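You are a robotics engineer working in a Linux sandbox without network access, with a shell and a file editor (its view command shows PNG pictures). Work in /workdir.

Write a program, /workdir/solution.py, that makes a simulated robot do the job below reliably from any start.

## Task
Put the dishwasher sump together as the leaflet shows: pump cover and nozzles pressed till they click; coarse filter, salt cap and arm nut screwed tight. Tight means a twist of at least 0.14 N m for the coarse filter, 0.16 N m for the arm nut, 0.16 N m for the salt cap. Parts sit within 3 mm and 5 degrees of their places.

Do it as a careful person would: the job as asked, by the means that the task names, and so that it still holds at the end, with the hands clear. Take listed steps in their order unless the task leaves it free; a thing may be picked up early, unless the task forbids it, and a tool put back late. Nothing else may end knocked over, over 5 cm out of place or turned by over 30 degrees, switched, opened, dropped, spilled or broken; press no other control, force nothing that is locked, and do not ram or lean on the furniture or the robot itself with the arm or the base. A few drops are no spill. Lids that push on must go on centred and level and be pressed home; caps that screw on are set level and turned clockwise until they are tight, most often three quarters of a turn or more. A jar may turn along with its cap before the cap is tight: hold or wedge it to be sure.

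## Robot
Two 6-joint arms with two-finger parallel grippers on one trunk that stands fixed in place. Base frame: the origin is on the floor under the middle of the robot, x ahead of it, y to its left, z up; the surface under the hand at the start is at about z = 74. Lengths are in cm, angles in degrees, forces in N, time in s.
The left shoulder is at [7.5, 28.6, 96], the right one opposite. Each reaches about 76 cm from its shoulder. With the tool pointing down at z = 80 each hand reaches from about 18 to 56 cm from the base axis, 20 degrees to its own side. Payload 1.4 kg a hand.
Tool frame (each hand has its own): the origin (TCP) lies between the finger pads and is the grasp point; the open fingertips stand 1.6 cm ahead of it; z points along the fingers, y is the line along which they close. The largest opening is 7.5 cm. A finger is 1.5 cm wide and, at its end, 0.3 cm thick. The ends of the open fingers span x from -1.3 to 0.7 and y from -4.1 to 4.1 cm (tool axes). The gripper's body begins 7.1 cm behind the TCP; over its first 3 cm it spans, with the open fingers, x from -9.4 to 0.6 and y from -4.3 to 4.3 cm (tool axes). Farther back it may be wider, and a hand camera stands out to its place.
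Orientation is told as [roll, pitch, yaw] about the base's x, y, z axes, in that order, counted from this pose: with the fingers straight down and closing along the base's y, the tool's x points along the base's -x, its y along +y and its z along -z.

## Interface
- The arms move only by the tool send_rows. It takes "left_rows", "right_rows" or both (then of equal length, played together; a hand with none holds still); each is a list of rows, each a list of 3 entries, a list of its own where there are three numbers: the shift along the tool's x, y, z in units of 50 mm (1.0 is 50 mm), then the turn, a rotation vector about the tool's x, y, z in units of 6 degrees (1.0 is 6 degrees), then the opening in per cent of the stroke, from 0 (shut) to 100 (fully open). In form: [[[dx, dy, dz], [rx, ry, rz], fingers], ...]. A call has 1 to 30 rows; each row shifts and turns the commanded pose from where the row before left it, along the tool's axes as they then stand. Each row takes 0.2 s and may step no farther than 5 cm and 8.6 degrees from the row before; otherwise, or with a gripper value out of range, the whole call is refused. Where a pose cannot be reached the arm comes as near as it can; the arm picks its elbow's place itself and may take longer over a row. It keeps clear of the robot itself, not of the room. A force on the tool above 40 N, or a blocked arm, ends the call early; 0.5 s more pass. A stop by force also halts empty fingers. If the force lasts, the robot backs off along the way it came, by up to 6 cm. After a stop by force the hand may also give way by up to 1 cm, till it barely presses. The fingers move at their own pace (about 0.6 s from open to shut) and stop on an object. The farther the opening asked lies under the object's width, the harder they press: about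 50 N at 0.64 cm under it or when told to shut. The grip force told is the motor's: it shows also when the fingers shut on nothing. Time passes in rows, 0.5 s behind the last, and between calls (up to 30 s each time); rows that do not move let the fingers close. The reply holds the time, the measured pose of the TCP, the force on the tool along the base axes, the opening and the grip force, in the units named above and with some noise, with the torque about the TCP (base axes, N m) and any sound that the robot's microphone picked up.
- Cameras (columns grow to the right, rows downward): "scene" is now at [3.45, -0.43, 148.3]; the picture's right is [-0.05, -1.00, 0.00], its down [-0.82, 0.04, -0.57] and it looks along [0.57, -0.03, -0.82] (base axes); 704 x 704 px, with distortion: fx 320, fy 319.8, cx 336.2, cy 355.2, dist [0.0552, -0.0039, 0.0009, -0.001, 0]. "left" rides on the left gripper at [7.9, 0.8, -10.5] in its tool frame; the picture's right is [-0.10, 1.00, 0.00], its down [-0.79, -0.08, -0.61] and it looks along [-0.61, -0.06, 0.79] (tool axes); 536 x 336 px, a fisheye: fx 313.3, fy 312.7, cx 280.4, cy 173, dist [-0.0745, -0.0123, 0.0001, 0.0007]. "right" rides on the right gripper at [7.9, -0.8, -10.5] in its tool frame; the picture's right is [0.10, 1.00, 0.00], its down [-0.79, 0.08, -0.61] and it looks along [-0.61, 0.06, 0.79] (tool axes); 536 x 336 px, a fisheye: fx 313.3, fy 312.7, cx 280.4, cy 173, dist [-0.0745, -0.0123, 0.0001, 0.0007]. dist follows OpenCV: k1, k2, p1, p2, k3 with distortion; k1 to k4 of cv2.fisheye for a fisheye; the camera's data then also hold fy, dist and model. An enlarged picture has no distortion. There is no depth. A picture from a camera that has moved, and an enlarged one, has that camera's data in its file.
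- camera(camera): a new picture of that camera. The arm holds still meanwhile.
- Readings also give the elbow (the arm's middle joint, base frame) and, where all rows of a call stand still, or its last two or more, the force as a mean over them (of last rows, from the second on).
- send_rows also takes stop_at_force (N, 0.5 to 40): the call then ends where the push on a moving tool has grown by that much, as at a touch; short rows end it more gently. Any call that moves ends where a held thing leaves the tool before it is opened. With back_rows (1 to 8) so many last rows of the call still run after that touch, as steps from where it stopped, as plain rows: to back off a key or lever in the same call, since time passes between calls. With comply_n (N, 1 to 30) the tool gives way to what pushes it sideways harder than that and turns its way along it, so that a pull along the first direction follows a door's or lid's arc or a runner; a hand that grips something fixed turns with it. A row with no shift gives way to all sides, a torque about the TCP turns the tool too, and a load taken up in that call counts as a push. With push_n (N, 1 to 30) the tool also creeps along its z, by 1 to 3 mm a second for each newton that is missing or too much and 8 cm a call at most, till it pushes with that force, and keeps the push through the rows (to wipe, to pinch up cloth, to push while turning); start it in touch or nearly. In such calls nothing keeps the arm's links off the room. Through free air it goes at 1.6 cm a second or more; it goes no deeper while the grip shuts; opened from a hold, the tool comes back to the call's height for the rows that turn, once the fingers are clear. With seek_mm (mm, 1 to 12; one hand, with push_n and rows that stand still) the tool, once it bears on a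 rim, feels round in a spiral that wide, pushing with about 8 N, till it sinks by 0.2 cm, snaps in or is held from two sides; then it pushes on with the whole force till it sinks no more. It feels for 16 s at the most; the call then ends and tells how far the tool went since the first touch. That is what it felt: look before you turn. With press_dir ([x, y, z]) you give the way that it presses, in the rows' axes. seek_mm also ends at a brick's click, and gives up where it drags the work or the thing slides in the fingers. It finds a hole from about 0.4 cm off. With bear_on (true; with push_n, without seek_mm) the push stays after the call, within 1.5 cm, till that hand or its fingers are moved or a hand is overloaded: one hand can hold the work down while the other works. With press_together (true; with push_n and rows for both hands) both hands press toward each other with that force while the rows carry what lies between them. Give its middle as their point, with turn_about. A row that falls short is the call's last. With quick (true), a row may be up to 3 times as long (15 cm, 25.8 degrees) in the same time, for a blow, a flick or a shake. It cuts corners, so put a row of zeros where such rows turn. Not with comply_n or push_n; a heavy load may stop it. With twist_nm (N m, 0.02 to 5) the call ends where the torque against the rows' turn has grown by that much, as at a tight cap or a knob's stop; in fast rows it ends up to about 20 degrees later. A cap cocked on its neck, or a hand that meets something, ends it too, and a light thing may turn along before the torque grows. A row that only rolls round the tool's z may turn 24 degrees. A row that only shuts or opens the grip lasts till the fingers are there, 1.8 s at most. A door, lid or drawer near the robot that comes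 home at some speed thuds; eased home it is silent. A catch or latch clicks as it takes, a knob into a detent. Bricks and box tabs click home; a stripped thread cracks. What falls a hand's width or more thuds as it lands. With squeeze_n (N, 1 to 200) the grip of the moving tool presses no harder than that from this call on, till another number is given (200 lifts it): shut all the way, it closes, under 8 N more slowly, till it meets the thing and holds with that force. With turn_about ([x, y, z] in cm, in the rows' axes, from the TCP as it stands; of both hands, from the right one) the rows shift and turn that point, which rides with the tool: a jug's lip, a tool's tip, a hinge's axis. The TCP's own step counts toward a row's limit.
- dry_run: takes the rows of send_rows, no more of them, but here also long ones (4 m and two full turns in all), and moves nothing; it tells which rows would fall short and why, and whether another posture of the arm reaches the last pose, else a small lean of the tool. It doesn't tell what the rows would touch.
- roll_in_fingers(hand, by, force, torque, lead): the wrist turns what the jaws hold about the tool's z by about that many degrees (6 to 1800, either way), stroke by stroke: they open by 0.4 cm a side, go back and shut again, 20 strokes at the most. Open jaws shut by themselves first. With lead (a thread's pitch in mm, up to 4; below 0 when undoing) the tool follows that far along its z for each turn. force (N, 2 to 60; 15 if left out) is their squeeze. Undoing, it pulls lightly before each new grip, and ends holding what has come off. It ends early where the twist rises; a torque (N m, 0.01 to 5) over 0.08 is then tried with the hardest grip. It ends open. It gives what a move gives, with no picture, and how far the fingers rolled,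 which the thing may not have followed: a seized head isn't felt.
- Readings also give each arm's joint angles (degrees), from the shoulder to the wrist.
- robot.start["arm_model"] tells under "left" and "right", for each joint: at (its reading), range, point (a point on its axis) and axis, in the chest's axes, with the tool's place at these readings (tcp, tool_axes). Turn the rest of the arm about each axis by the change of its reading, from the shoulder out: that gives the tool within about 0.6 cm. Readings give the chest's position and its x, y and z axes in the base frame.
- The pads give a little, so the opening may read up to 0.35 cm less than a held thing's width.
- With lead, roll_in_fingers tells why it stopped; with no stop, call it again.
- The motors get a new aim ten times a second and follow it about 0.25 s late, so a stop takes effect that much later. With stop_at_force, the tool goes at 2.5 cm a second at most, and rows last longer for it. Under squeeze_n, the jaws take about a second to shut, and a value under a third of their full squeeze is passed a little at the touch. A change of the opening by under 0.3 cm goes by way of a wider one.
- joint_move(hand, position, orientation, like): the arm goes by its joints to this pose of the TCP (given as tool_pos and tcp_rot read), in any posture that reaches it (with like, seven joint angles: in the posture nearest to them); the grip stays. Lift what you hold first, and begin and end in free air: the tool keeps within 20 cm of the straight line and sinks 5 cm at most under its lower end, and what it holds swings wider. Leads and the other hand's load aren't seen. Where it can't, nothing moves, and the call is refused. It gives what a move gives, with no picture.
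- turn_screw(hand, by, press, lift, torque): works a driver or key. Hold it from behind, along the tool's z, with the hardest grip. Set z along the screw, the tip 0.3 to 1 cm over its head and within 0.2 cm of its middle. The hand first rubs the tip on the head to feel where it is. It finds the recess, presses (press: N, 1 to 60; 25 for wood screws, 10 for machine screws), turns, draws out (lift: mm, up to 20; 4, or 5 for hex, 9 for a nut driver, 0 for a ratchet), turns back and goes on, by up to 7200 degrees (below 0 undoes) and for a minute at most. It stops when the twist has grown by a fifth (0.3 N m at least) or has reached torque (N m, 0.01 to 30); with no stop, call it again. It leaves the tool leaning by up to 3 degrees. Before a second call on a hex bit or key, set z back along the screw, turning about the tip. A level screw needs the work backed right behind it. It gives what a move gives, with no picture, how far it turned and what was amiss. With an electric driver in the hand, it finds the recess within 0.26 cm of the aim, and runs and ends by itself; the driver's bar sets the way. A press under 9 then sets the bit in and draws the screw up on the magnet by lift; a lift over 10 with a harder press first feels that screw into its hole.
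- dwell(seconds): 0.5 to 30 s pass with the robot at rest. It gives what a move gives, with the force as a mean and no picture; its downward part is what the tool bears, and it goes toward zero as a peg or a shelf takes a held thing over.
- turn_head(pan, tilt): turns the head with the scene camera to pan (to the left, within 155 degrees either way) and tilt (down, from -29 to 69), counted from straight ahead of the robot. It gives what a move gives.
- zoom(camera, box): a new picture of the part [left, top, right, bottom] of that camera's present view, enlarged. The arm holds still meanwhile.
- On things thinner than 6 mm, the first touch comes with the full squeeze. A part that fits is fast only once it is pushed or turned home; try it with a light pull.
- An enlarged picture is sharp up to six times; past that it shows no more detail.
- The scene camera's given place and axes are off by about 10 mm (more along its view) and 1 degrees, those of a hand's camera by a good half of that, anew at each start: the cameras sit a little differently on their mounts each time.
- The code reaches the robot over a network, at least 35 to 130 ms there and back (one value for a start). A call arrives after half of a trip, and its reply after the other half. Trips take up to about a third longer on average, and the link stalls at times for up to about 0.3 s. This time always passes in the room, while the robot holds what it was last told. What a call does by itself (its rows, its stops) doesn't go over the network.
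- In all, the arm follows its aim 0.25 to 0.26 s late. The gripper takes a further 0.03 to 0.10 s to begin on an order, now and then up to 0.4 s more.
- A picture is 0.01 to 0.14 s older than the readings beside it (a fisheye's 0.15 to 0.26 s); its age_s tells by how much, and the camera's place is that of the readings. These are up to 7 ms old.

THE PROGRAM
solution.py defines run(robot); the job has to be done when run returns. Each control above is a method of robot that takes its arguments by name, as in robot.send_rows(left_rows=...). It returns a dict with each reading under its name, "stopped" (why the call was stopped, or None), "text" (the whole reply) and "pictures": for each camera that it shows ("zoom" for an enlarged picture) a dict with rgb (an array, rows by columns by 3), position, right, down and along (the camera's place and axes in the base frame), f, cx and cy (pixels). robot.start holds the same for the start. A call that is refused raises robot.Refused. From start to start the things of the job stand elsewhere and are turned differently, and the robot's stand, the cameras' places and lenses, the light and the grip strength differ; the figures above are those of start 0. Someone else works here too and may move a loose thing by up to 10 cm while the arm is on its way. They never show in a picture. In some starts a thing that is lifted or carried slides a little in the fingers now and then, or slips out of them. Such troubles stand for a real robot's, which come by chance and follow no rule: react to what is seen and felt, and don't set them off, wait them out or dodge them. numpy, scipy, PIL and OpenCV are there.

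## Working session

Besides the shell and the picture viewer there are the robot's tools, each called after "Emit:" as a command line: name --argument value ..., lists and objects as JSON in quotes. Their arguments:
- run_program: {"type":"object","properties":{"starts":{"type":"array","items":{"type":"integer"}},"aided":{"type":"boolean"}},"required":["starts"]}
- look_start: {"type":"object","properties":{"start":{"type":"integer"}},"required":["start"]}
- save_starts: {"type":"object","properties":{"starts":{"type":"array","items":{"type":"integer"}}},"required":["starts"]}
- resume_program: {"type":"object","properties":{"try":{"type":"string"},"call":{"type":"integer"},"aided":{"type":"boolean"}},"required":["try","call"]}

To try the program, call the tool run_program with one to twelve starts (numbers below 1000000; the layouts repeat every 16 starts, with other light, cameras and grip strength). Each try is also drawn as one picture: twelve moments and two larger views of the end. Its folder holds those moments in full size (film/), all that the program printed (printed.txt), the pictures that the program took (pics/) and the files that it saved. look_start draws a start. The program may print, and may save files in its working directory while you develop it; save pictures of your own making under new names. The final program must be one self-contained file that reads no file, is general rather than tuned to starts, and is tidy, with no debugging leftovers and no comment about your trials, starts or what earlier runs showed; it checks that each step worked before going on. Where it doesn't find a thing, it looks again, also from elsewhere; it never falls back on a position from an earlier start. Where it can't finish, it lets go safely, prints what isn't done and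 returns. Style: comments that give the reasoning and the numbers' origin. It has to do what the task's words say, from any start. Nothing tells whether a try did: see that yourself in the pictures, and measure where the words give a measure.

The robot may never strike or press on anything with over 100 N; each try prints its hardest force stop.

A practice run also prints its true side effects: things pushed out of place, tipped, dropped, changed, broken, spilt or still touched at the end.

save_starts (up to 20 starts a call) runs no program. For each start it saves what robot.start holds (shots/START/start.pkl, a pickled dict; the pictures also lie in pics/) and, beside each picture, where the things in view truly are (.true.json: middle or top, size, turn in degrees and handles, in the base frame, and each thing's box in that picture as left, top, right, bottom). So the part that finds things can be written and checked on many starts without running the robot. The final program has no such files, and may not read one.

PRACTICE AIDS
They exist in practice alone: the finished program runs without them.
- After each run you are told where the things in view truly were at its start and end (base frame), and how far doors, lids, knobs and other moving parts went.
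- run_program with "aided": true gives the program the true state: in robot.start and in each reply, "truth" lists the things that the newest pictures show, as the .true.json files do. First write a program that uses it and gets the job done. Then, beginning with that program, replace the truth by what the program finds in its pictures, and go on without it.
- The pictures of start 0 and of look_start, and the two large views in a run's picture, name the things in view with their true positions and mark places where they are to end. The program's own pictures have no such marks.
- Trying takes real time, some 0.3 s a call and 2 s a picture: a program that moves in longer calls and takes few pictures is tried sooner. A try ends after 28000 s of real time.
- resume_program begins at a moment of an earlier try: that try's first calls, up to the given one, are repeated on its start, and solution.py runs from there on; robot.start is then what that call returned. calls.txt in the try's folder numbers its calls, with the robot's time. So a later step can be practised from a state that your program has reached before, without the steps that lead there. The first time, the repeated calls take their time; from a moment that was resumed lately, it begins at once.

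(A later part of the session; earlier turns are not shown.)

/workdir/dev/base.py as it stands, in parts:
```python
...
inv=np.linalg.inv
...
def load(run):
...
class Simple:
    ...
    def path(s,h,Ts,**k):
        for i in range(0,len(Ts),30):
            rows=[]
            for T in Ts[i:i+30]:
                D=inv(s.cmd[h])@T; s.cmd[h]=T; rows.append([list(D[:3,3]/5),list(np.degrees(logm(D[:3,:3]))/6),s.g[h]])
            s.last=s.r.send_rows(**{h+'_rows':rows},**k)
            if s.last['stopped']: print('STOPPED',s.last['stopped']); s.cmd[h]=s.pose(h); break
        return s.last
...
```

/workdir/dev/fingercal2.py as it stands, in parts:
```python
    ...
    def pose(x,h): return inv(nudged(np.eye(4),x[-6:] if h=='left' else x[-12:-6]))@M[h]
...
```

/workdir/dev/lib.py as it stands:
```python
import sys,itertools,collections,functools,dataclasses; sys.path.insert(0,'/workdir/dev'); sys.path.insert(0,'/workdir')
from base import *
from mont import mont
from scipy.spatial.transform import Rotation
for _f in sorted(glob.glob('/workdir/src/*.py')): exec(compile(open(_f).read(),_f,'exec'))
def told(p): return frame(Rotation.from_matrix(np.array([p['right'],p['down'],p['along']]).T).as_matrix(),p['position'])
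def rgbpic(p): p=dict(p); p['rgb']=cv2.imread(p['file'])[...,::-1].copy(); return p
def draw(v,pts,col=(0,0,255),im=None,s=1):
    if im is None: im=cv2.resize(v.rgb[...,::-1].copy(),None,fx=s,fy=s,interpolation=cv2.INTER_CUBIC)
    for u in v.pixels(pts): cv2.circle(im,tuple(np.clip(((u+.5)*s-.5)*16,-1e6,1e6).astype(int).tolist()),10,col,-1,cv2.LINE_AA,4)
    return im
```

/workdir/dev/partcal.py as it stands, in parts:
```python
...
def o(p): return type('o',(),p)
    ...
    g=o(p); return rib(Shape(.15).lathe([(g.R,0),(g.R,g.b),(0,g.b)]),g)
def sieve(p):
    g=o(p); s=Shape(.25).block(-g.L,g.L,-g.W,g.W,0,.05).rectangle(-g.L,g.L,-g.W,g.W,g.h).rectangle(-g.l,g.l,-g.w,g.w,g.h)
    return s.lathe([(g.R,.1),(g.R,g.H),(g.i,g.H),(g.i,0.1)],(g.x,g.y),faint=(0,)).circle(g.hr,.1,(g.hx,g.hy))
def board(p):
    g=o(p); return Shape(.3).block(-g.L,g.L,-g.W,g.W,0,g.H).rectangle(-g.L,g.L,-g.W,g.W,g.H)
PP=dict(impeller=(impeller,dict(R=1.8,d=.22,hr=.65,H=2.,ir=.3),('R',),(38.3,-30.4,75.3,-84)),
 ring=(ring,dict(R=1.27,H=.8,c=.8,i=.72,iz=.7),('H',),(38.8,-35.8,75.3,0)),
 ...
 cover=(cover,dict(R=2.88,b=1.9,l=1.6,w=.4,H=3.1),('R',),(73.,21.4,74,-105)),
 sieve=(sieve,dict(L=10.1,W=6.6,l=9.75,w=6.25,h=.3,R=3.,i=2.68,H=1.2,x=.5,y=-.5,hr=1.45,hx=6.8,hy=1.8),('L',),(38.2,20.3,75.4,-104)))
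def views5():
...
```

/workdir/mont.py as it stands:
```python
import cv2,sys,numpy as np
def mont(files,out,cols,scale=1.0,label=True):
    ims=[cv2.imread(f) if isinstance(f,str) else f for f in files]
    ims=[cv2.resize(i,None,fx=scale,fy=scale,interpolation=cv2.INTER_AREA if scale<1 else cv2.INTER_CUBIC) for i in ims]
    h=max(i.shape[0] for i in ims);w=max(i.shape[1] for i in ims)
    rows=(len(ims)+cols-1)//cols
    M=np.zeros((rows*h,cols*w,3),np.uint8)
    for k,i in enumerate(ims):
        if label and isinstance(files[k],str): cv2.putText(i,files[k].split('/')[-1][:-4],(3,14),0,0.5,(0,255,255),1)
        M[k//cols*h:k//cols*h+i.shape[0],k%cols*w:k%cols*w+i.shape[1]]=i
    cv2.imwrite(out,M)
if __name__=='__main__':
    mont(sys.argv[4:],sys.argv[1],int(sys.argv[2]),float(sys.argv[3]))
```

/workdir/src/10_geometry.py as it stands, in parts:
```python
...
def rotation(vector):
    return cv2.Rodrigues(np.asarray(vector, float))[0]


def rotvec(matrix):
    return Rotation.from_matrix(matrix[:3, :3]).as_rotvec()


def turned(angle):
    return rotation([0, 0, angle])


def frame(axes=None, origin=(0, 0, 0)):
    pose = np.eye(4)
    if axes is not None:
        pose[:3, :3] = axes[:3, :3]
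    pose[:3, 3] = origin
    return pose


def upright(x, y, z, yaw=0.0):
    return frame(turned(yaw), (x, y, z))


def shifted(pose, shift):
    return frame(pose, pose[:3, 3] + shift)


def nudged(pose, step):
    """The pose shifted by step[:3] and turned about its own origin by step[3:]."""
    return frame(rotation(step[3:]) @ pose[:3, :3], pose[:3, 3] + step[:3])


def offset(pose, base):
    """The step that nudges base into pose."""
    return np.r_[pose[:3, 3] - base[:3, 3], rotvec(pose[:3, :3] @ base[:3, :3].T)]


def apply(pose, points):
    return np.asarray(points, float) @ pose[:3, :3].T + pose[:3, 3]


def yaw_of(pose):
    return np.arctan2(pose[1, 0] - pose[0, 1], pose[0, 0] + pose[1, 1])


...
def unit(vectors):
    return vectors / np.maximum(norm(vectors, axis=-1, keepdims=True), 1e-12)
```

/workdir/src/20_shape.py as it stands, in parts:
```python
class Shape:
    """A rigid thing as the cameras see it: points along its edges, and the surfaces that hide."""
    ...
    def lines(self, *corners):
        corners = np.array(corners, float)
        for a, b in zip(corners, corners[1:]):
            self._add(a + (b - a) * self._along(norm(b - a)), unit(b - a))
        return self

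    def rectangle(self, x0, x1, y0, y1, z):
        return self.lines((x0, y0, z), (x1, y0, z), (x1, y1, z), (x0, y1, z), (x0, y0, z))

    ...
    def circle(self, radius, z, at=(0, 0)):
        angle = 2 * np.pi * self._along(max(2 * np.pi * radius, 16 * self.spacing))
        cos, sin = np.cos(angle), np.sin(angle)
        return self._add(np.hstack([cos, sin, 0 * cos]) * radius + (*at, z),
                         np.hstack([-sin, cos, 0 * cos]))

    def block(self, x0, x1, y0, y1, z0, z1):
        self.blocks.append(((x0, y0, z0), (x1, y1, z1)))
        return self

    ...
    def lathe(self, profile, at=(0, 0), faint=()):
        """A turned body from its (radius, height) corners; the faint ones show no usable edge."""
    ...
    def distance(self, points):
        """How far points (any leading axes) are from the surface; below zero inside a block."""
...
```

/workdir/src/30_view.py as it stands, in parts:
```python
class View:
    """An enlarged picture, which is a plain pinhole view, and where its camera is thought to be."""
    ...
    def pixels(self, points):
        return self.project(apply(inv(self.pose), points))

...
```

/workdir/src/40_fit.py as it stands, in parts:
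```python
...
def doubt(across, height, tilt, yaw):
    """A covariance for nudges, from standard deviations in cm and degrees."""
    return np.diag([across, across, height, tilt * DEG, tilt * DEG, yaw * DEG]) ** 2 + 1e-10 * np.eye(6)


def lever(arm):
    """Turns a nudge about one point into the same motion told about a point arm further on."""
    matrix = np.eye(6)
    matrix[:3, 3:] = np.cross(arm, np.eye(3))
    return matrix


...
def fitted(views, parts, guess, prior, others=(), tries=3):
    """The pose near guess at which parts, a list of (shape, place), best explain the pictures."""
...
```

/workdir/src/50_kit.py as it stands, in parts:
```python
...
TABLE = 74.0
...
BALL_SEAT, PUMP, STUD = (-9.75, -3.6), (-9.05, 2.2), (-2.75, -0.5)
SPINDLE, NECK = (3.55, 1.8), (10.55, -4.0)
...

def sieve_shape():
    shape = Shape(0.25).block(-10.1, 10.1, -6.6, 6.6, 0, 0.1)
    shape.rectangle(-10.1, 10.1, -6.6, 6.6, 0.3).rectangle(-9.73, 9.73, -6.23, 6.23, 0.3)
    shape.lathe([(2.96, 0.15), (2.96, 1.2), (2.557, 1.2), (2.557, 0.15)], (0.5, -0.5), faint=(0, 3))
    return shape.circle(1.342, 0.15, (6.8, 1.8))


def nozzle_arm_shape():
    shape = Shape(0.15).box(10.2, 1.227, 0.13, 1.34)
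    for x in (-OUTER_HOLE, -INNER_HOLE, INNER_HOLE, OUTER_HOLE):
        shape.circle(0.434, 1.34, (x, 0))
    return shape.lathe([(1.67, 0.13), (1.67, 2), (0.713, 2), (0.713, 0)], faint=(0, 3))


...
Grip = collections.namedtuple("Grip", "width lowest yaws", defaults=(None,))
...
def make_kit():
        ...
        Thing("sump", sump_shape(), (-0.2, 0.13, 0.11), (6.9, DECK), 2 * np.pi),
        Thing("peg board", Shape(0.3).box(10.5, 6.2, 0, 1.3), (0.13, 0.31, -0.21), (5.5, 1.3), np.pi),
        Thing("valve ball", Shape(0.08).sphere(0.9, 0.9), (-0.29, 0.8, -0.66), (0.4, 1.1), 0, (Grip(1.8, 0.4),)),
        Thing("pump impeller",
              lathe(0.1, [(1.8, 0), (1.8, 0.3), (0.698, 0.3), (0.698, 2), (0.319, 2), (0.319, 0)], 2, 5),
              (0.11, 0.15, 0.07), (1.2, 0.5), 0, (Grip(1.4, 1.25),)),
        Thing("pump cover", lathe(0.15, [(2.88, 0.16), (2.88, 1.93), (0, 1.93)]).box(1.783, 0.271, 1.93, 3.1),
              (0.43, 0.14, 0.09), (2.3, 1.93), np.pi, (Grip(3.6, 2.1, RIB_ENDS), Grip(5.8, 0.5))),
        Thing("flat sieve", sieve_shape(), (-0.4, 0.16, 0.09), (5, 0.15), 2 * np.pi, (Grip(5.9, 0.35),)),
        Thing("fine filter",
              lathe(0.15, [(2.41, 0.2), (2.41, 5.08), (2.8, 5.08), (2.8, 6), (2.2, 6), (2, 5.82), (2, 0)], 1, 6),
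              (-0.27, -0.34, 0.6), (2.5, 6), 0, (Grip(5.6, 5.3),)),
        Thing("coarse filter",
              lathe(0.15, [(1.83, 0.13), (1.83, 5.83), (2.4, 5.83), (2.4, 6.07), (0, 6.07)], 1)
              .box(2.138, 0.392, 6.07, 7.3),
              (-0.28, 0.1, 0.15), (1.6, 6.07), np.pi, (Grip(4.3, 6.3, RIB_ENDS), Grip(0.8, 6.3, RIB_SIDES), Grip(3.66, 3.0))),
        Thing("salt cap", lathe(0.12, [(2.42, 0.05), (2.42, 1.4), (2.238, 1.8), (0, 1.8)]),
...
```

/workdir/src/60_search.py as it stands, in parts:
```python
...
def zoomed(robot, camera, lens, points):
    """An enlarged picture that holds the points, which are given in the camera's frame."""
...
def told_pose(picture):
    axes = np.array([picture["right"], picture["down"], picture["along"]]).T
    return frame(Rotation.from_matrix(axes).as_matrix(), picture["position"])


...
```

View /workdir/tmp/a.png

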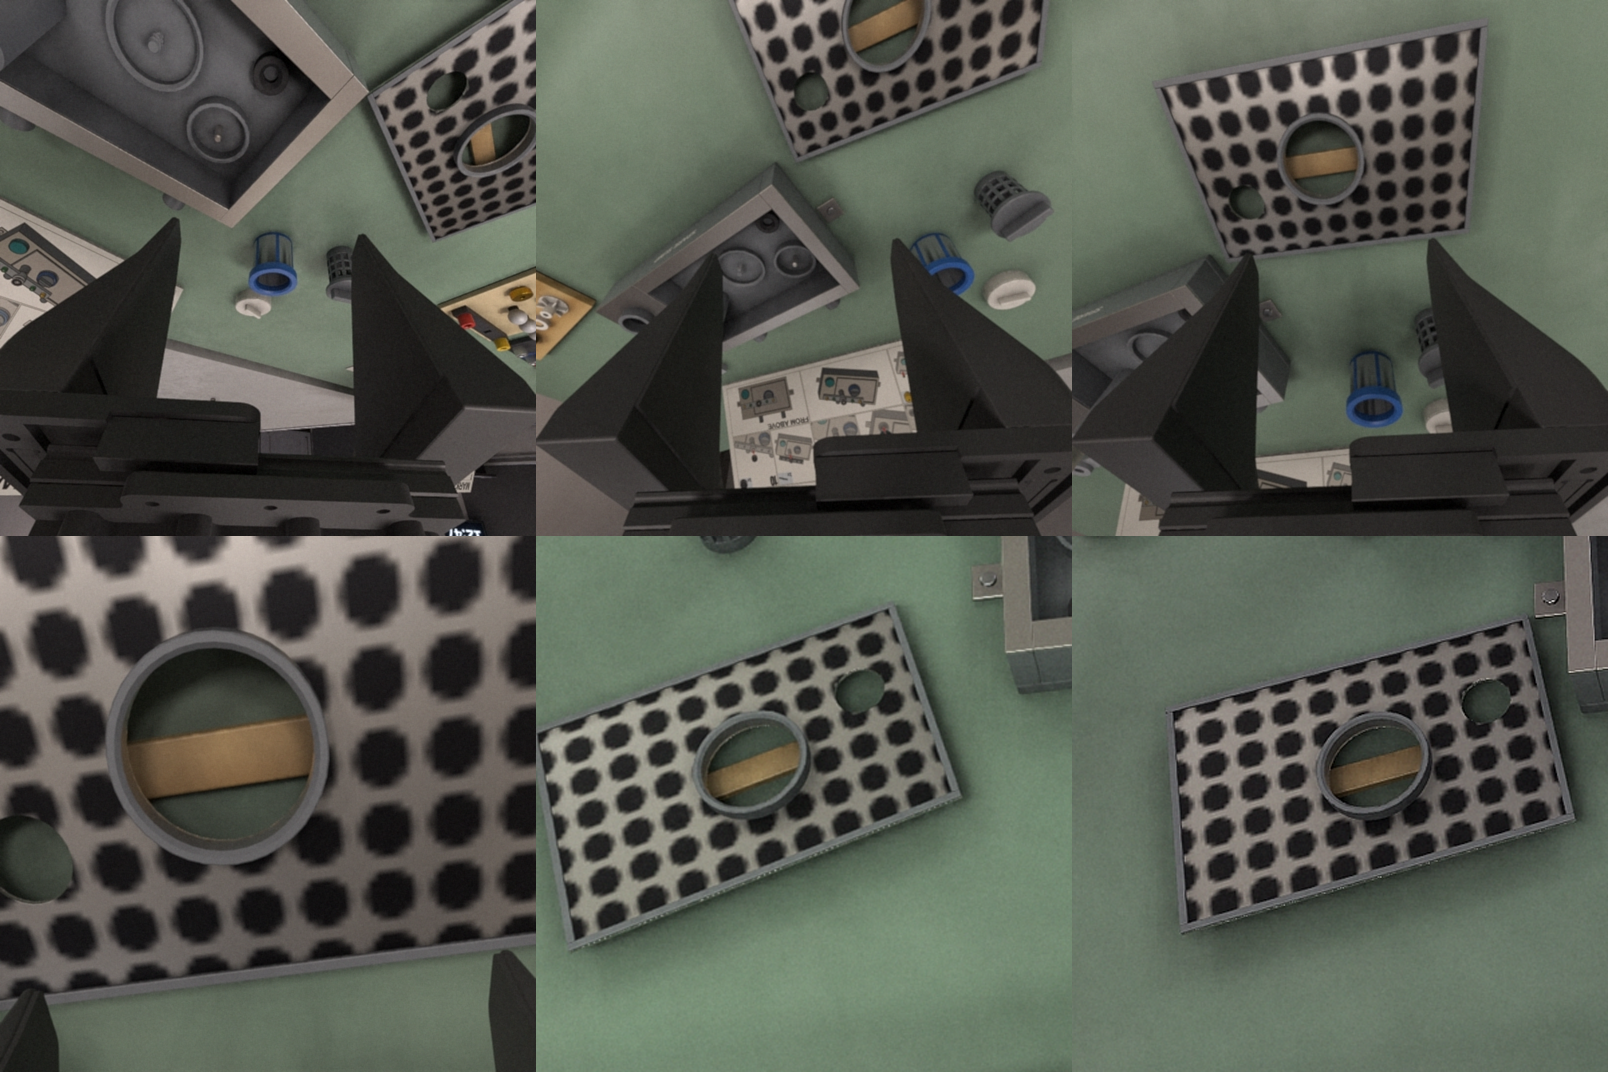

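```bash
cd /workdir && cat > dev/sceneviews.py <<'E'
from lib import *
def scene(i):
    K=make_kit(); P=pickle.load(open(f'tmp/lay{i}.pkl','rb'))
    for n in K: K[n].pose=P[n]
    if np.sin(yaw_of(P['flat sieve']))>0: K['flat sieve'].pose=P['flat sieve']@upright(0,0,0,np.pi)
    L=load(f'runs/009_start{i}'); V=[View(rgbpic(r['pictures']['zoom']),told(r['pictures']['zoom'])) for n,name,k,r in L if name=='zoom'][:4]; G=P['sump']
    f=fitted([V[0]],[(K['sump'].shape,np.eye(4))],G,doubt(.3,.3,1.2,1)+np.pad(np.outer(*[1.5*unit(G[:3,3]-V[0].pose[:3,3])]*2),(0,3)))
    for v in V: v.pose=G@inv(f.pose)@v.pose; v._maps={}
    return K,V
E
cat > tmp/d.py <<'E'
import sys; sys.path.insert(0,'/workdir/dev')
from sceneviews import *
X,Y=np.meshgrid(np.arange(-11,11,.02),np.arange(7.5,-7.5,-.02)); A=0
for i in (0,3,4,5,7,9):
    K,V=scene(i); k=K['flat sieve']; u=V[2].pixels(apply(k.pose,np.dstack([X,Y,0*X+.15]))).astype(np.float32); A=A+cv2.remap(V[2].rgb,u,None,cv2.INTER_CUBIC)/6
im=np.clip(A[...,::-1]*1.5,0,255).astype(np.uint8).copy()
for x in range(-10,11):
  for y in range(-7,8): cv2.circle(im,(int((x+11)*50),int((7.5-y)*50)),2,(0,0,255) if x*y==0 else (0,255,255),-1)
cv2.imwrite('tmp/a.png',im)
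E
python3 tmp/d.py
```

```text
(no output)
```

View /workdir/tmp/a.png

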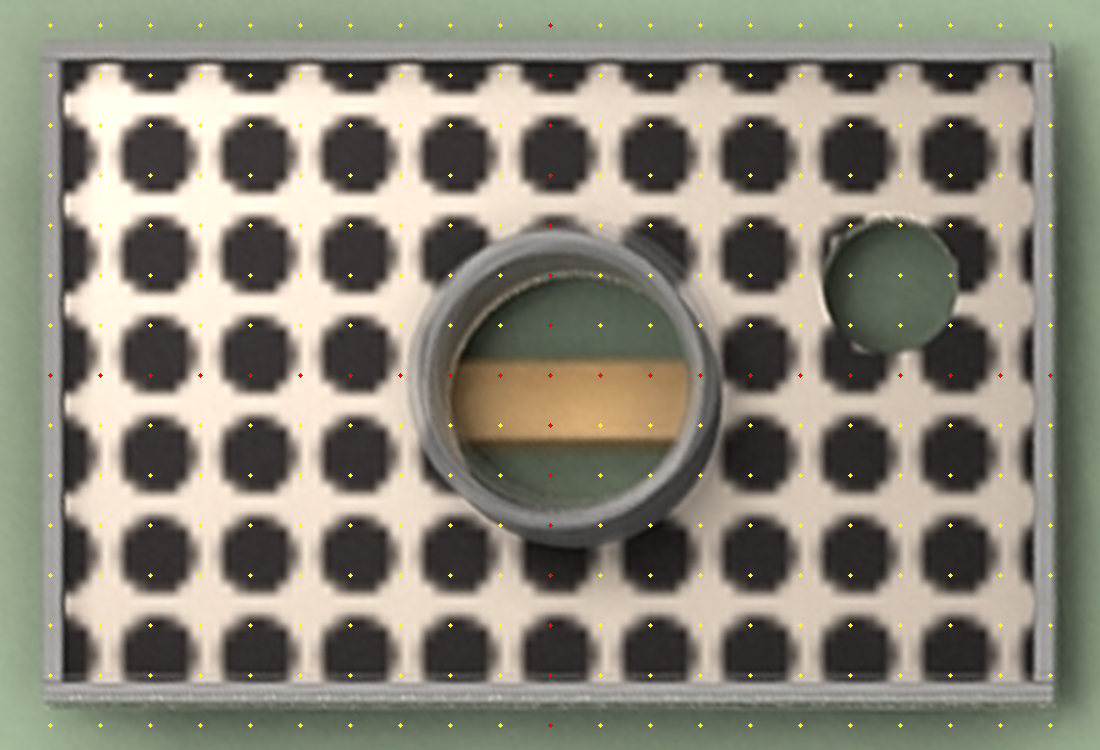

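```bash
cd /workdir && python3 - <<'E'
p='/workdir/dev/partcal.py'; s=open(p).read()
a=s.index('def sieve'); b=s.index('def board')
s=s[:a]+'''def sieve(p):
    g=o(p); s=Shape(.25).block(-g.L,g.L,-g.W,g.W,0,.05).rectangle(-g.L,g.L,-g.W,g.W,g.h).rectangle(-g.l,g.l,-g.w,g.w,g.h)
    for x,y in itertools.product(range(-8,9,2),range(-4,5,2)):
        if np.hypot(x-.37,y+.9)>3.7 and np.hypot(x-6.67,y-1.4)>2.1: s.circle(g.dr,.15,(x+g.dx,y+g.dy))
    return s.lathe([(g.R,.15),(g.R,g.H),(g.i,g.H),(g.i,0.15)],(g.x,g.y),faint=(0,3)).circle(g.hr,.15,(g.hx,g.hy))
'''+s[b:]
s=s.replace("dict(L=10.1,W=6.6,l=9.75,w=6.25,h=.3,R=3.,i=2.68,H=1.2,x=.5,y=-.5,hr=1.45,hx=6.8,hy=1.8),('L',)","dict(L=10.1,W=6.6,l=9.7,w=6.2,h=.3,R=2.95,i=2.55,H=1.2,x=.5,y=-.5,hr=1.4,hx=6.8,hy=1.8,dr=.76,dx=.13,dy=.41),()")
open(p,'w').write(s)
E
python3 dev/partcal.py sieve
```

```text
29 0.85 [-1.3 -2.  -1.9]; 80 0.88 [ 0.7 -0.1 -0.5]; 104 0.87 [ 0.6  0.6 -0.8]; 105 0.67 [ 0.6  0.6 -0.8]; 
 sieve 8
rms 0.4627429 L=10.085(0.004) W=6.584(0.003) l=9.713(0.003) w=6.190(0.003) h=0.287(0.006) R=2.950(0.002) i=2.546(0.002) H=1.067(0.007) x=0.495(0.003) y=-0.501(0.003) hr=1.347(0.003) hx=6.780(0.005) hy=1.803(0.005) dr=0.732(0.001) dx=0.136(0.003) dy=0.388(0.002)
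```

```bash
cd /workdir && python3 - <<'E'
p='/workdir/src/50_kit.py'; s=open(p).read()
a=s.index('def sieve_shape'); b=s.index('def nozzle_arm_shape')
s=s[:a]+'''def sieve_shape():
    """The sieve's origin is in its collar. Its dots are the best edges that it has."""
    shape = Shape(0.25).block(-10.6, 9.6, -6.1, 7.1, 0, 0.27)
    shape.rectangle(-10.6, 9.6, -6.1, 7.1, 0.42).rectangle(-10.22, 9.22, -5.7, 6.7, 0.42)
    shape.lathe([(2.955, 0.28), (2.955, 1.2), (2.55, 1.2), (2.55, 0.28)], faint=(0, 3))
    for x, y in itertools.product(np.arange(-8.364, 8, 2), np.arange(-3.111, 5, 2)):
        if np.hypot(x, y) > 3.7 and np.hypot(x - 6.3, y - 2.3) > 2.1:
            shape.circle(0.733, 0.28, (x, y))
    return shape.circle(1.35, 0.28, (6.3, 2.3))


'''+s[b:]
s=s.replace("(5, 0.15), 2 * np.pi, (Grip(5.9, 0.35),)","(5, 0.28), 2 * np.pi, (Grip(5.9, 0.45),)")
open(p,'w').write(s)
E
cat > src/70_arm.py <<'E'


# ----------------------------------------------------------------------------------------------
# The arms.
# ----------------------------------------------------------------------------------------------
OPEN = 7.5
DOWN = np.diag([-1.0, 1.0, -1.0])    # the tool's axes at roll, pitch and yaw 0

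# A finger, from pictures of it, in sections: z, its x from and to, its y from and to (counted
# outward from half the opening).
FINGER = np.array([(1.7, -0.65, 0.67, -0.04, 0.2), (-1.29, -3.4, 0.8, 0.1, 0.62),
                   (-4.92, -8.0, 0.76, 0.25, 2.16), (-6.7, -10.0, 0.7, 0.3, 2.4)])


class Mishap(Exception):
    """A step went wrong in a way that a fresh look and another try may put right."""


def leaning(yaw, pitch):
    """Tool axes with the fingers leaning out by pitch toward yaw, and closing on the level."""
    return turned(yaw) @ rotation([0, -pitch, 0]) @ DOWN


def between(start, end, stride):
    """Poses along the straight way, no farther apart than stride; 1 cm counts as 2.5 degrees."""
    step = offset(end, start)
    count = int(max(norm(step[:3]), norm(step[3:]) / (2.5 * DEG)) / stride) + 1
    return [nudged(start, step * (index + 1) / count) for index in range(count)]


def finger_outlines(opening):
    shape = Shape(0.1)
    for side, line in itertools.product((-1, 1), (
            [(0.67, 0.18, 1.445), (0.795, 0.62, -1.29), (0.755, 2.16, -4.92)], [(0.62, 0.02, 1.58), (0.62, 0.15, 1.58)],
            [(0.5, -0.04, 1.6), (-0.63, 0.01, 1.79)], [(-0.78, -0.035, 1.525), (-4.26, 0.16, -2.23)])):
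        shape.lines(*[(x, side * (y + opening / 2), z) for x, y, z in line])
    return shape


class ReadingError:
    """Learns from sightings how the true pose of a tool differs from the read one.

    It is a Gaussian process over nudges. Its smooth part holds the scene camera's error (fixed
    in the room), the arm's sag (turning with the shoulder) and the hand camera's error (fixed in
    the tool); its rough part makes the newest sighting nearby count most."""

    def __init__(self, base):
        self.base = base
        self.sightings = []    # read pose, nudge to the seen pose, its covariance

    def _features(self, pose):
        way = pose[:3, 3] - self.base
        shoulder = turned(np.arctan2(way[1], way[0]))
        room = lever(pose[:3, 3] - (50, 0, TABLE)) @ doubt(1.8, 1.0, 0.7, 1.0) ** 0.5
        smooth = np.hstack([room, np.kron(np.diag([0.5, 3 * DEG]), shoulder),
                            np.kron(np.diag([0.1, 0.7 * DEG]), pose[:3, :3])])
        return smooth, np.r_[pose[:3, 3], 10 * pose[:3, :3].ravel()]

    def _kernel(self, these, those):
        (a, here), (b, there) = (zip(*features) for features in (these, those))
        apart = norm(np.array(here)[:, None] - there, axis=2)
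        return np.vstack(a) @ np.vstack(b).T + np.kron(np.exp(-apart / 40), doubt(0.3, 0.3, 0.8, 0.8))

    def learn(self, read, seen, spread):
        place = self._features(read)[1]
        self.sightings = [old for old in self.sightings[-40:] if norm(self._features(old[0])[1] - place) > 2.5]
        self.sightings.append((read, offset(seen, read), spread + doubt(0.005, 0.005, 0.03, 0.03)))
        reads, nudges, spreads = zip(*self.sightings)
        self.known = [self._features(pose) for pose in reads]
        self.inverse = inv(self._kernel(self.known, self.known) + block_diag(*spreads))
        self.weights = self.inverse @ np.concatenate(nudges)

    def nudge(self, read):
        return self._kernel([self._features(read)], self.known) @ self.weights if self.sightings else np.zeros(6)

    def spread(self, read):
        here = [self._features(read)]
        if not self.sightings:
            return self._kernel(here, here)
        link = self._kernel(here, self.known)
        return self._kernel(here, here) - link @ self.inverse @ link.T


class Arm:
    """One arm with its gripper and camera. Poses are true ones unless they are called read or aim."""

    def __init__(self, robot, side):
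        self.robot, self.side = robot, side
        start = robot.start
        self.base = np.add(start["arm_model"][side]["point"][0], start["chest position"]) * (1, 1, 0)
        self.shoulder_height = start["chest position"][2]
        self.error = ReadingError(self.base)
        self._note(start)
        self.aim = self.read          # the commanded pose, from which rows count
        self.lag = np.zeros(6)        # by how much the aim has to lead the reading
        self.opening = OPEN
        self.lens = start["pictures"][side]
        self.mount = inv(self.read) @ told_pose(self.lens)
        self.load, self.hold = None, None    # what is held, and its pose in the tool's frame

    def _note(self, reply):
        self.reply = reply
        axes = Rotation.from_euler("xyz", reply[self.side + "_tcp_rot"], degrees=True).as_matrix() @ DOWN
        self.read = frame(axes, reply[self.side + "_tool_pos"])
        self.width = reply[self.side + "_gripper_width"]

    @property
    def pose(self):
        return nudged(self.read, self.error.nudge(self.read))

    def read_for(self, pose):
        read = nudged(pose, -self.error.nudge(self.read))
        for _ in range(2):
            read = nudged(pose, -self.error.nudge(read))
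        return read

    def bearing(self, point):
        return np.arctan2(point[1] - self.base[1], point[0] - self.base[0])

    def posture(self, poses):
        """Shoulder-to-wrist stretch, and the wrist's pitch, yaw and roll, for any number of poses.

        From arm_model: links of 26.4 and 25.2 cm that start 2 cm off the base axis, 7.3 cm on to the
        wrist's yaw axis, 16.7 cm more to the TCP, which lies 4.4 cm off the roll axis."""
        x, y, z, origin = np.moveaxis(np.asarray(poses)[..., :3, :], -1, 0)
        wrist = origin - 16.7 * z - 4.4 * x - self.base
        ahead = unit(wrist * (1, 1, 0))
        along = lambda a, b: (a * b).sum(-1)
        aside = np.cross(UP, ahead)
        lean = np.arctan2(along(z, ahead), -z[..., 2])
        out = along(wrist, ahead) - 7.3 * np.sin(lean) - 2
        rise = wrist[..., 2] + 7.3 * np.cos(lean) - self.shoulder_height
        stretch = np.hypot(out, rise)
        forearm = np.arctan2(rise, out) - np.arccos(np.minimum((stretch ** 2 + 25.2 ** 2 - 26.4 ** 2) / (50.4 * stretch), 1))
        return (stretch, forearm - lean + 76.2 * DEG, np.arcsin(np.clip(along(z, aside), -1, 1)),
                np.arctan2(along(x, aside), along(y, aside)))

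    def play(self, aims, **options):
        """Sends the aim through these poses. Gives why that was cut short, or None."""
        for first in range(0, len(aims), 30):
            rows = []
            for aim in aims[first:first + 30]:
                step, self.aim = inv(self.aim) @ aim, aim
                rows.append([(step[:3, 3] / 5).round(6).tolist(), (rotvec(step) / (6 * DEG)).round(6).tolist(),
                             100 * self.opening / OPEN])
            self._note(self.robot.send_rows(**{self.side + "_rows": rows}, **options))
            if self.reply["stopped"] or "out of reach" in self.reply["text"] or "push_n" in options:
                self.aim, self.lag = self.read, np.zeros(6)    # the robot has moved the aim itself
                return self.reply["stopped"]
        return None

    def move(self, *poses, stride=3.0, **options):
        """Goes through the poses in straight lines and eases into the last."""
        aims = [self.aim]
        for pose in poses:
            aims += between(aims[-1], nudged(self.read_for(pose), self.lag), stride)
        return self.play(aims[1:-1] + between(aims[-2], aims[-1], 1.0), **options)

    def settle(self, goal, within, tries=6):
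        """Corrects the aim until the tool is at the goal.

        Each move ends with about 0.5 mm of chance error, so only 0.7 of a miss is made up for."""
        for _ in range(tries):
            miss = offset(goal, self.pose)
            if norm(miss * (1, 1, 0.5, 3, 3, 2)) < within:
                break
            self.lag += 0.7 * (offset(self.aim, self.read) - self.lag)
            self.move(goal)

    def set_fingers(self, opening, **options):
        self.opening = float(np.clip(opening, 0, OPEN))
        self.play([self.aim], **options)

    def look(self, points):
        """An enlarged picture of these points, with the hand itself masked out."""
        tool = self.pose
        local = apply(inv(tool @ self.mount), points)
        view = View(zoomed(self.robot, self.side, self.lens, local), tool @ self.mount)
        bodies = [list(itertools.product((-10, 0.7), (-9, 9), (-5.8, -9)))]
        for side, index in itertools.product((-1, 1), range(len(FINGER) - 1)):
            bodies.append([(x, side * (y + self.width / 2), row[0])
                           for row in FINGER[index:index + 2] for x in row[1:3] for y in row[3:]])
        for body in bodies:
            cv2.fillConvexPoly(view.blind, cv2.convexHull(view.pixels(apply(tool, body)).astype(np.int32)), 1)
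        view.blind = cv2.dilate(view.blind, np.ones((7, 7), np.uint8))
        return view

    def find_mount(self):
        """Finds where the camera truly sits from how it sees the open fingers."""
        tips = list(itertools.product((-3, 1), (-5, 5), (-3, 3)))
        view = View(zoomed(self.robot, self.side, self.lens, apply(inv(self.mount), tips)), self.mount)
        prior = doubt(0.5, 0.5, 0.6, 0.6)
        prior[:3, :3] += np.outer(self.mount[:3, 2], self.mount[:3, 2])    # 1 cm more along its view
        fit = fitted([view], [(finger_outlines(self.width), np.eye(4))], np.eye(4), prior)
        note(self.side, "mount", fit.quality)
        if fit.quality > 0.6:
            self.mount = inv(fit.pose) @ self.mount
        return fit.quality > 0.6
E
cat > src/80_plan.py <<'E'


# ----------------------------------------------------------------------------------------------
# Choosing grasps and ways that keep the hand clear and the arm away from its limits.
# ----------------------------------------------------------------------------------------------
PINCH = np.array([0, 0, 1.0])    # the parts are low, so they are held near the fingertips
TIPS = np.array([(0.65, 0, 1.58), (-0.63, 0, 1.79)])
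PLAY = 0.5                       # between each open pad and the part
FULL_STRETCH = 50.7              # of 51.6 cm: the readings go astray as the elbow straightens
SEATING_PITCH = 37 * DEG         # leaning more, the camera sees the seats too much from the side
YAW_STEP = 10 * DEG


def hand_balls(opening):
    """The hand as balls (x, y, z, radius) in the tool's frame, as measured on side views."""
    balls = []
    for side, z in itertools.product((-1, 1), (1.65, 0.9, 0, -1.1, -2.4, -3.8, -5.2, -6.6)):
        x0, x1, _, thick = (np.interp(-z, -FINGER[:, 0], column) for column in FINGER[:, 1:].T)
        balls += [(x, side * (opening / 2 + thick / 2), z - min(thick / 2, 0.15), thick / 2)
                  for x in np.linspace(x0 + thick / 2, x1 - thick / 2, int((x1 - x0) / (0.9 + thick)) + 2)]
    balls += [(x, y, -8.1, 1.5) for x in (-8.8, -6.1, -3.3, -0.6) for y in (-3.8, -1.3, 1.3, 3.8)]    # rail
    balls += [(-4.4, 0, -12, 3.6), (-4.4, 0, -18, 5.5), (-4.4, 0, -24, 6)]                             # wrist
    balls += [(x, 0, -12, 1.2) for x in (1, 3.5, 6, 8.5)]                                              # stalk
    balls += [(x, y, z, 0) for x, z in ((10.15, -12.2), (8.46, -10.3)) for y in (-2, 0, 2)]            # camera
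    balls = np.array(balls)
    balls[:, 3] += 0.03 * norm(balls[:, [0, 2]] - PINCH[[0, 2]], axis=1)    # for 1.7 degrees of doubt
    return balls


def gaps(balls, poses, obstacles):
    """For each pose and ball: the gap to the table or the nearest obstacle."""
    poses = np.asarray(poses)
    centres = balls[:, :3] @ poses[:, :3, :3].transpose(0, 2, 1) + poses[:, None, :3, 3]
    nearest = centres[..., 2] - TABLE
    for shape, pose in obstacles:
        hull = apply(pose, shape.hull)
        margin = balls[:, 3:] + 3
        close = ((centres > hull.min(0) - margin) & (centres < hull.max(0) + margin)).all(-1)
        if close.any():
            nearest[close] = np.minimum(nearest[close], shape.distance(apply(inv(pose), centres[close])))
    return nearest - balls[:, 3]


def strain(arm, poses, opening, obstacles):
    """How awkward each tool pose is: about 1 for each mild drawback, infinite where it won't do."""
    poses = np.asarray(poses)
    stretch, pitch, yaw, roll = arm.posture(poses)
    fine = ((stretch < FULL_STRETCH) & (stretch > 14) & (np.abs(pitch) < 81 * DEG)
            & (np.abs(yaw) < 75 * DEG) & (np.abs(roll) < 106 * DEG))
    cost = np.where(fine, (np.maximum(stretch - 45, 0) / 2.5) ** 2 + (roll / (50 * DEG)) ** 2, np.inf)
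    if fine.any():
        gap = gaps(hand_balls(min(opening, OPEN)), poses[fine], obstacles)
        cost[fine] += np.where(gap.min(1) > 0.02, 0.6 * np.exp(-np.abs(gap) / 0.4).sum(1), np.inf)
    return cost


def grasp(grip, pitch, yaw):
    """The tool's pose in the frame of the upright thing."""
    axes = leaning(yaw, pitch)
    return frame(axes, UP * (grip.lowest - ((TIPS - PINCH) @ axes[2]).min()) - axes @ PINCH)


Plan = collections.namedtuple("Plan", "cost grip grasp seat")


def planned(arm, thing, pose, obstacles, seat=None):
    """The best way to take the thing from pose and, in the same grasp, to set it on seat."""
    best = Plan(np.inf, None, None, None)
    yaws = np.arange(0, 2 * np.pi - 0.01, YAW_STEP)
    repeat = max(1, round(thing.period / YAW_STEP))
    for grip in thing.grips if seat is None else thing.grips[:1]:
        chosen = np.round(np.array(grip.yaws or yaws) / YAW_STEP).astype(int)
        opening = grip.width + 2 * PLAY
        for pitch in np.arange(0, 66 * DEG if seat is None else SEATING_PITCH, 3 * DEG):
            # At 10 degrees the TCP is right under the wrist, so that pressing down does not tip the hand.
            cost = ((pitch - 10 * DEG) / (16 * DEG)) ** 2
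            if cost > best.cost:
                break
            grasps = np.array([upright(0, 0, 0, yaw) for yaw in yaws]) @ grasp(grip, pitch, 0)
            taking = cost + strain(arm, pose @ grasps[chosen], opening, obstacles)
            if taking.min() >= best.cost:
                continue
            setting = np.zeros(len(yaws)) if seat is None else strain(arm, seat @ grasps, opening, obstacles)
            for (index, first), shift in itertools.product(zip(chosen, taking), range(0, len(yaws), repeat)):
                total = first + setting[(index + shift) % len(yaws)]
                if total < best.cost:
                    best = Plan(total, grip, grasps[index], None if seat is None else seat @ upright(0, 0, 0, yaws[shift]))
    return best


def within_reach(arm, pose):
    """The pose, drawn in toward the shoulder as far as the arm's length makes it necessary."""
    excess = max(0, arm.posture(pose)[0] - FULL_STRETCH)
    return shifted(pose, -1.1 * excess * unit((pose[:3, 3] - arm.base) * (1, 1, 0)))


def way_to(arm, goal, obstacles):
    """Up, across and down: the corners of a way on which hand and load clear everything by 2 cm."""
    start, balls = arm.pose, hand_balls(max(arm.width, arm.opening))
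    if arm.load:
        balls = np.vstack([balls, np.pad(apply(arm.hold, arm.load.shape.hull), ((0, 0), (0, 1)))])
    for height in max(start[2, 3], goal[2, 3]) + np.arange(0, 20, 1.0):
        corners = [within_reach(arm, shifted(end, UP * (height - end[2, 3]))) for end in (start, goal)]
        if gaps(balls, corners[:1] + between(*corners, 1.0), obstacles).min() > 2:
            break
    return corners + [within_reach(arm, goal)]
E
python3 - <<'E'
p='/workdir/dev/lib.py'; s=open(p).read().replace('from scipy.spatial.transform import Rotation','''from scipy.spatial.transform import Rotation
from scipy.linalg import block_diag
def note(*a): print(*[round(float(x),3) if isinstance(x,(float,np.floating)) else x for x in a],flush=True)
U=np.array([1,1,1,57.3,57.3,57.3])'''); open(p,'w').write(s)
E
python3 tmp/c.py | grep -E "sieve|cover"
cat > tmp/p.py <<'E'
import sys; sys.path.insert(0,'/workdir/dev')
from lib import *
SE={'valve ball':(*BALL_SEAT,1.4),'pump impeller':(*PUMP,1),'pump cover':(*PUMP,1.5),'flat sieve':(*STUD,5),'fine filter':(*STUD,1.1),'coarse filter':(*STUD,1.3),'salt cap':(*NECK,5.1),'thrust ring':(*SPINDLE,8.7),'nozzle arm':(*SPINDLE,9.5),'arm nut':(*SPINDLE,11.6),'yellow nozzle 1':(3.55-8.4,1.8,10.1),'green nozzle 1':(3.55-4.7,1.8,10.1)}
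for i in range(12):
    K=make_kit(); P=pickle.load(open(f'tmp/lay{i}.pkl','rb'))
    for n in K: K[n].pose=P[n]
    R=type('R',(),dict(start=pickle.load(open(f'shots/{i}/start.pkl','rb')))); A={h:Arm(R,h) for h in('left','right')}; t=time.time(); o=[]
    for n,s in SE.items():
        k=K[n]; a=A['left' if k.pose[1,3]>0 else 'right']; seat=P['sump']@upright(*s); ob=[x.model for x in K.values() if x is not k]
        p=planned(a,k,k.pose,ob,seat); tag=''
        if p.cost==np.inf: p=planned(a,k,k.pose,ob); tag='F'
        if p.cost==np.inf: p=planned(a,k,k.pose,[]); tag='B'
        o.append(f"{n.split()[-1][:3] if 'filter' not in n else n[:3]}:{tag}{p.cost:.0f}/{np.arccos(-p.grasp[2,2])/DEG:.0f}" if p.grip else n+' NONE'); k.pose=seat
    print(i,*o,round(time.time()-t,1))
E
python3 tmp/p.py
```

```text
flat sieve [ 0.81  0.58 -1.52  1.58] [0.89 0.62 1.23 3.4 ]
pump cover [  0.75   0.69 -18.59   0.29] [0.88 0.75 1.61 0.71]
0 bal:6/21 imp:2/27 cov:3/30 sie:2/33 fin:4/36 coa:F7/48 cap:F8/48 rin:4/18 arm:2/30 nut:3/21 1:5/27 1:5/24 0.5
1 bal:6/21 imp:2/27 cov:2/24 sie:1/24 fin:2/24 coa:3/27 cap:F7/45 rin:4/18 arm:2/24 nut:2/18 1:5/27 1:5/21 0.8
2 bal:6/24 imp:3/30 cov:5/33 sie:1/24 fin:2/27 coa:3/27 cap:6/36 rin:4/21 arm:2/30 nut:3/21 1:5/30 1:5/27 0.6
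3 bal:6/18 imp:2/24 cov:F9/51 sie:2/27 fin:3/30 coa:4/33 cap:9/36 rin:4/18 arm:3/33 nut:2/18 1:5/24 1:5/21 0.7
4 bal:6/18 imp:2/27 cov:2/27 sie:2/30 fin:4/33 coa:4/36 cap:F8/48 rin:4/18 arm:2/27 nut:3/21 1:5/27 1:5/24 0.7
5 bal:6/18 imp:2/27 cov:F10/54 sie:1/27 fin:3/27 coa:F7/48 cap:10/36 rin:4/18 arm:1/24 nut:2/18 1:5/24 1:5/21 0.7
6 bal:6/18 imp:2/27 cov:2/24 sie:2/27 fin:3/33 coa:5/33 cap:7/36 rin:4/18 arm:1/18 nut:2/18 1:5/24 1:5/21 0.9
7 bal:6/21 imp:2/27 cov:2/27 sie:2/27 fin:6/36 coa:4/33 cap:7/36 rin:4/18 arm:2/30 nut:3/21 1:5/27 1:5/24 0.7
8 bal:6/18 imp:2/27 cov:F11/54 sie:2/30 fin:F5/45 coa:4/33 cap:F8/48 rin:4/18 arm:2/27 nut:2/18 1:5/27 1:5/24 0.6
9 bal:6/15 imp:2/21 cov:4/36 sie:2/27 fin:4/36 coa:4/33 cap:F7/45 rin:4/18 arm:2/24 nut:2/15 1:5/21 1:5/18 0.6
10 bal:6/18 imp:2/24 cov:2/27 sie:1/27 fin:5/36 coa:4/36 cap:F11/48 rin:4/18 arm:1/18 nut:2/18 1:5/24 1:5/21 0.7
11 bal:6/21 imp:3/30 cov:3/27 sie:3/27 fin:4/36 coa:F5/45 cap:3/21 rin:4/21 arm:2/30 nut:3/21 1:5/30 1:5/24 0.7
```

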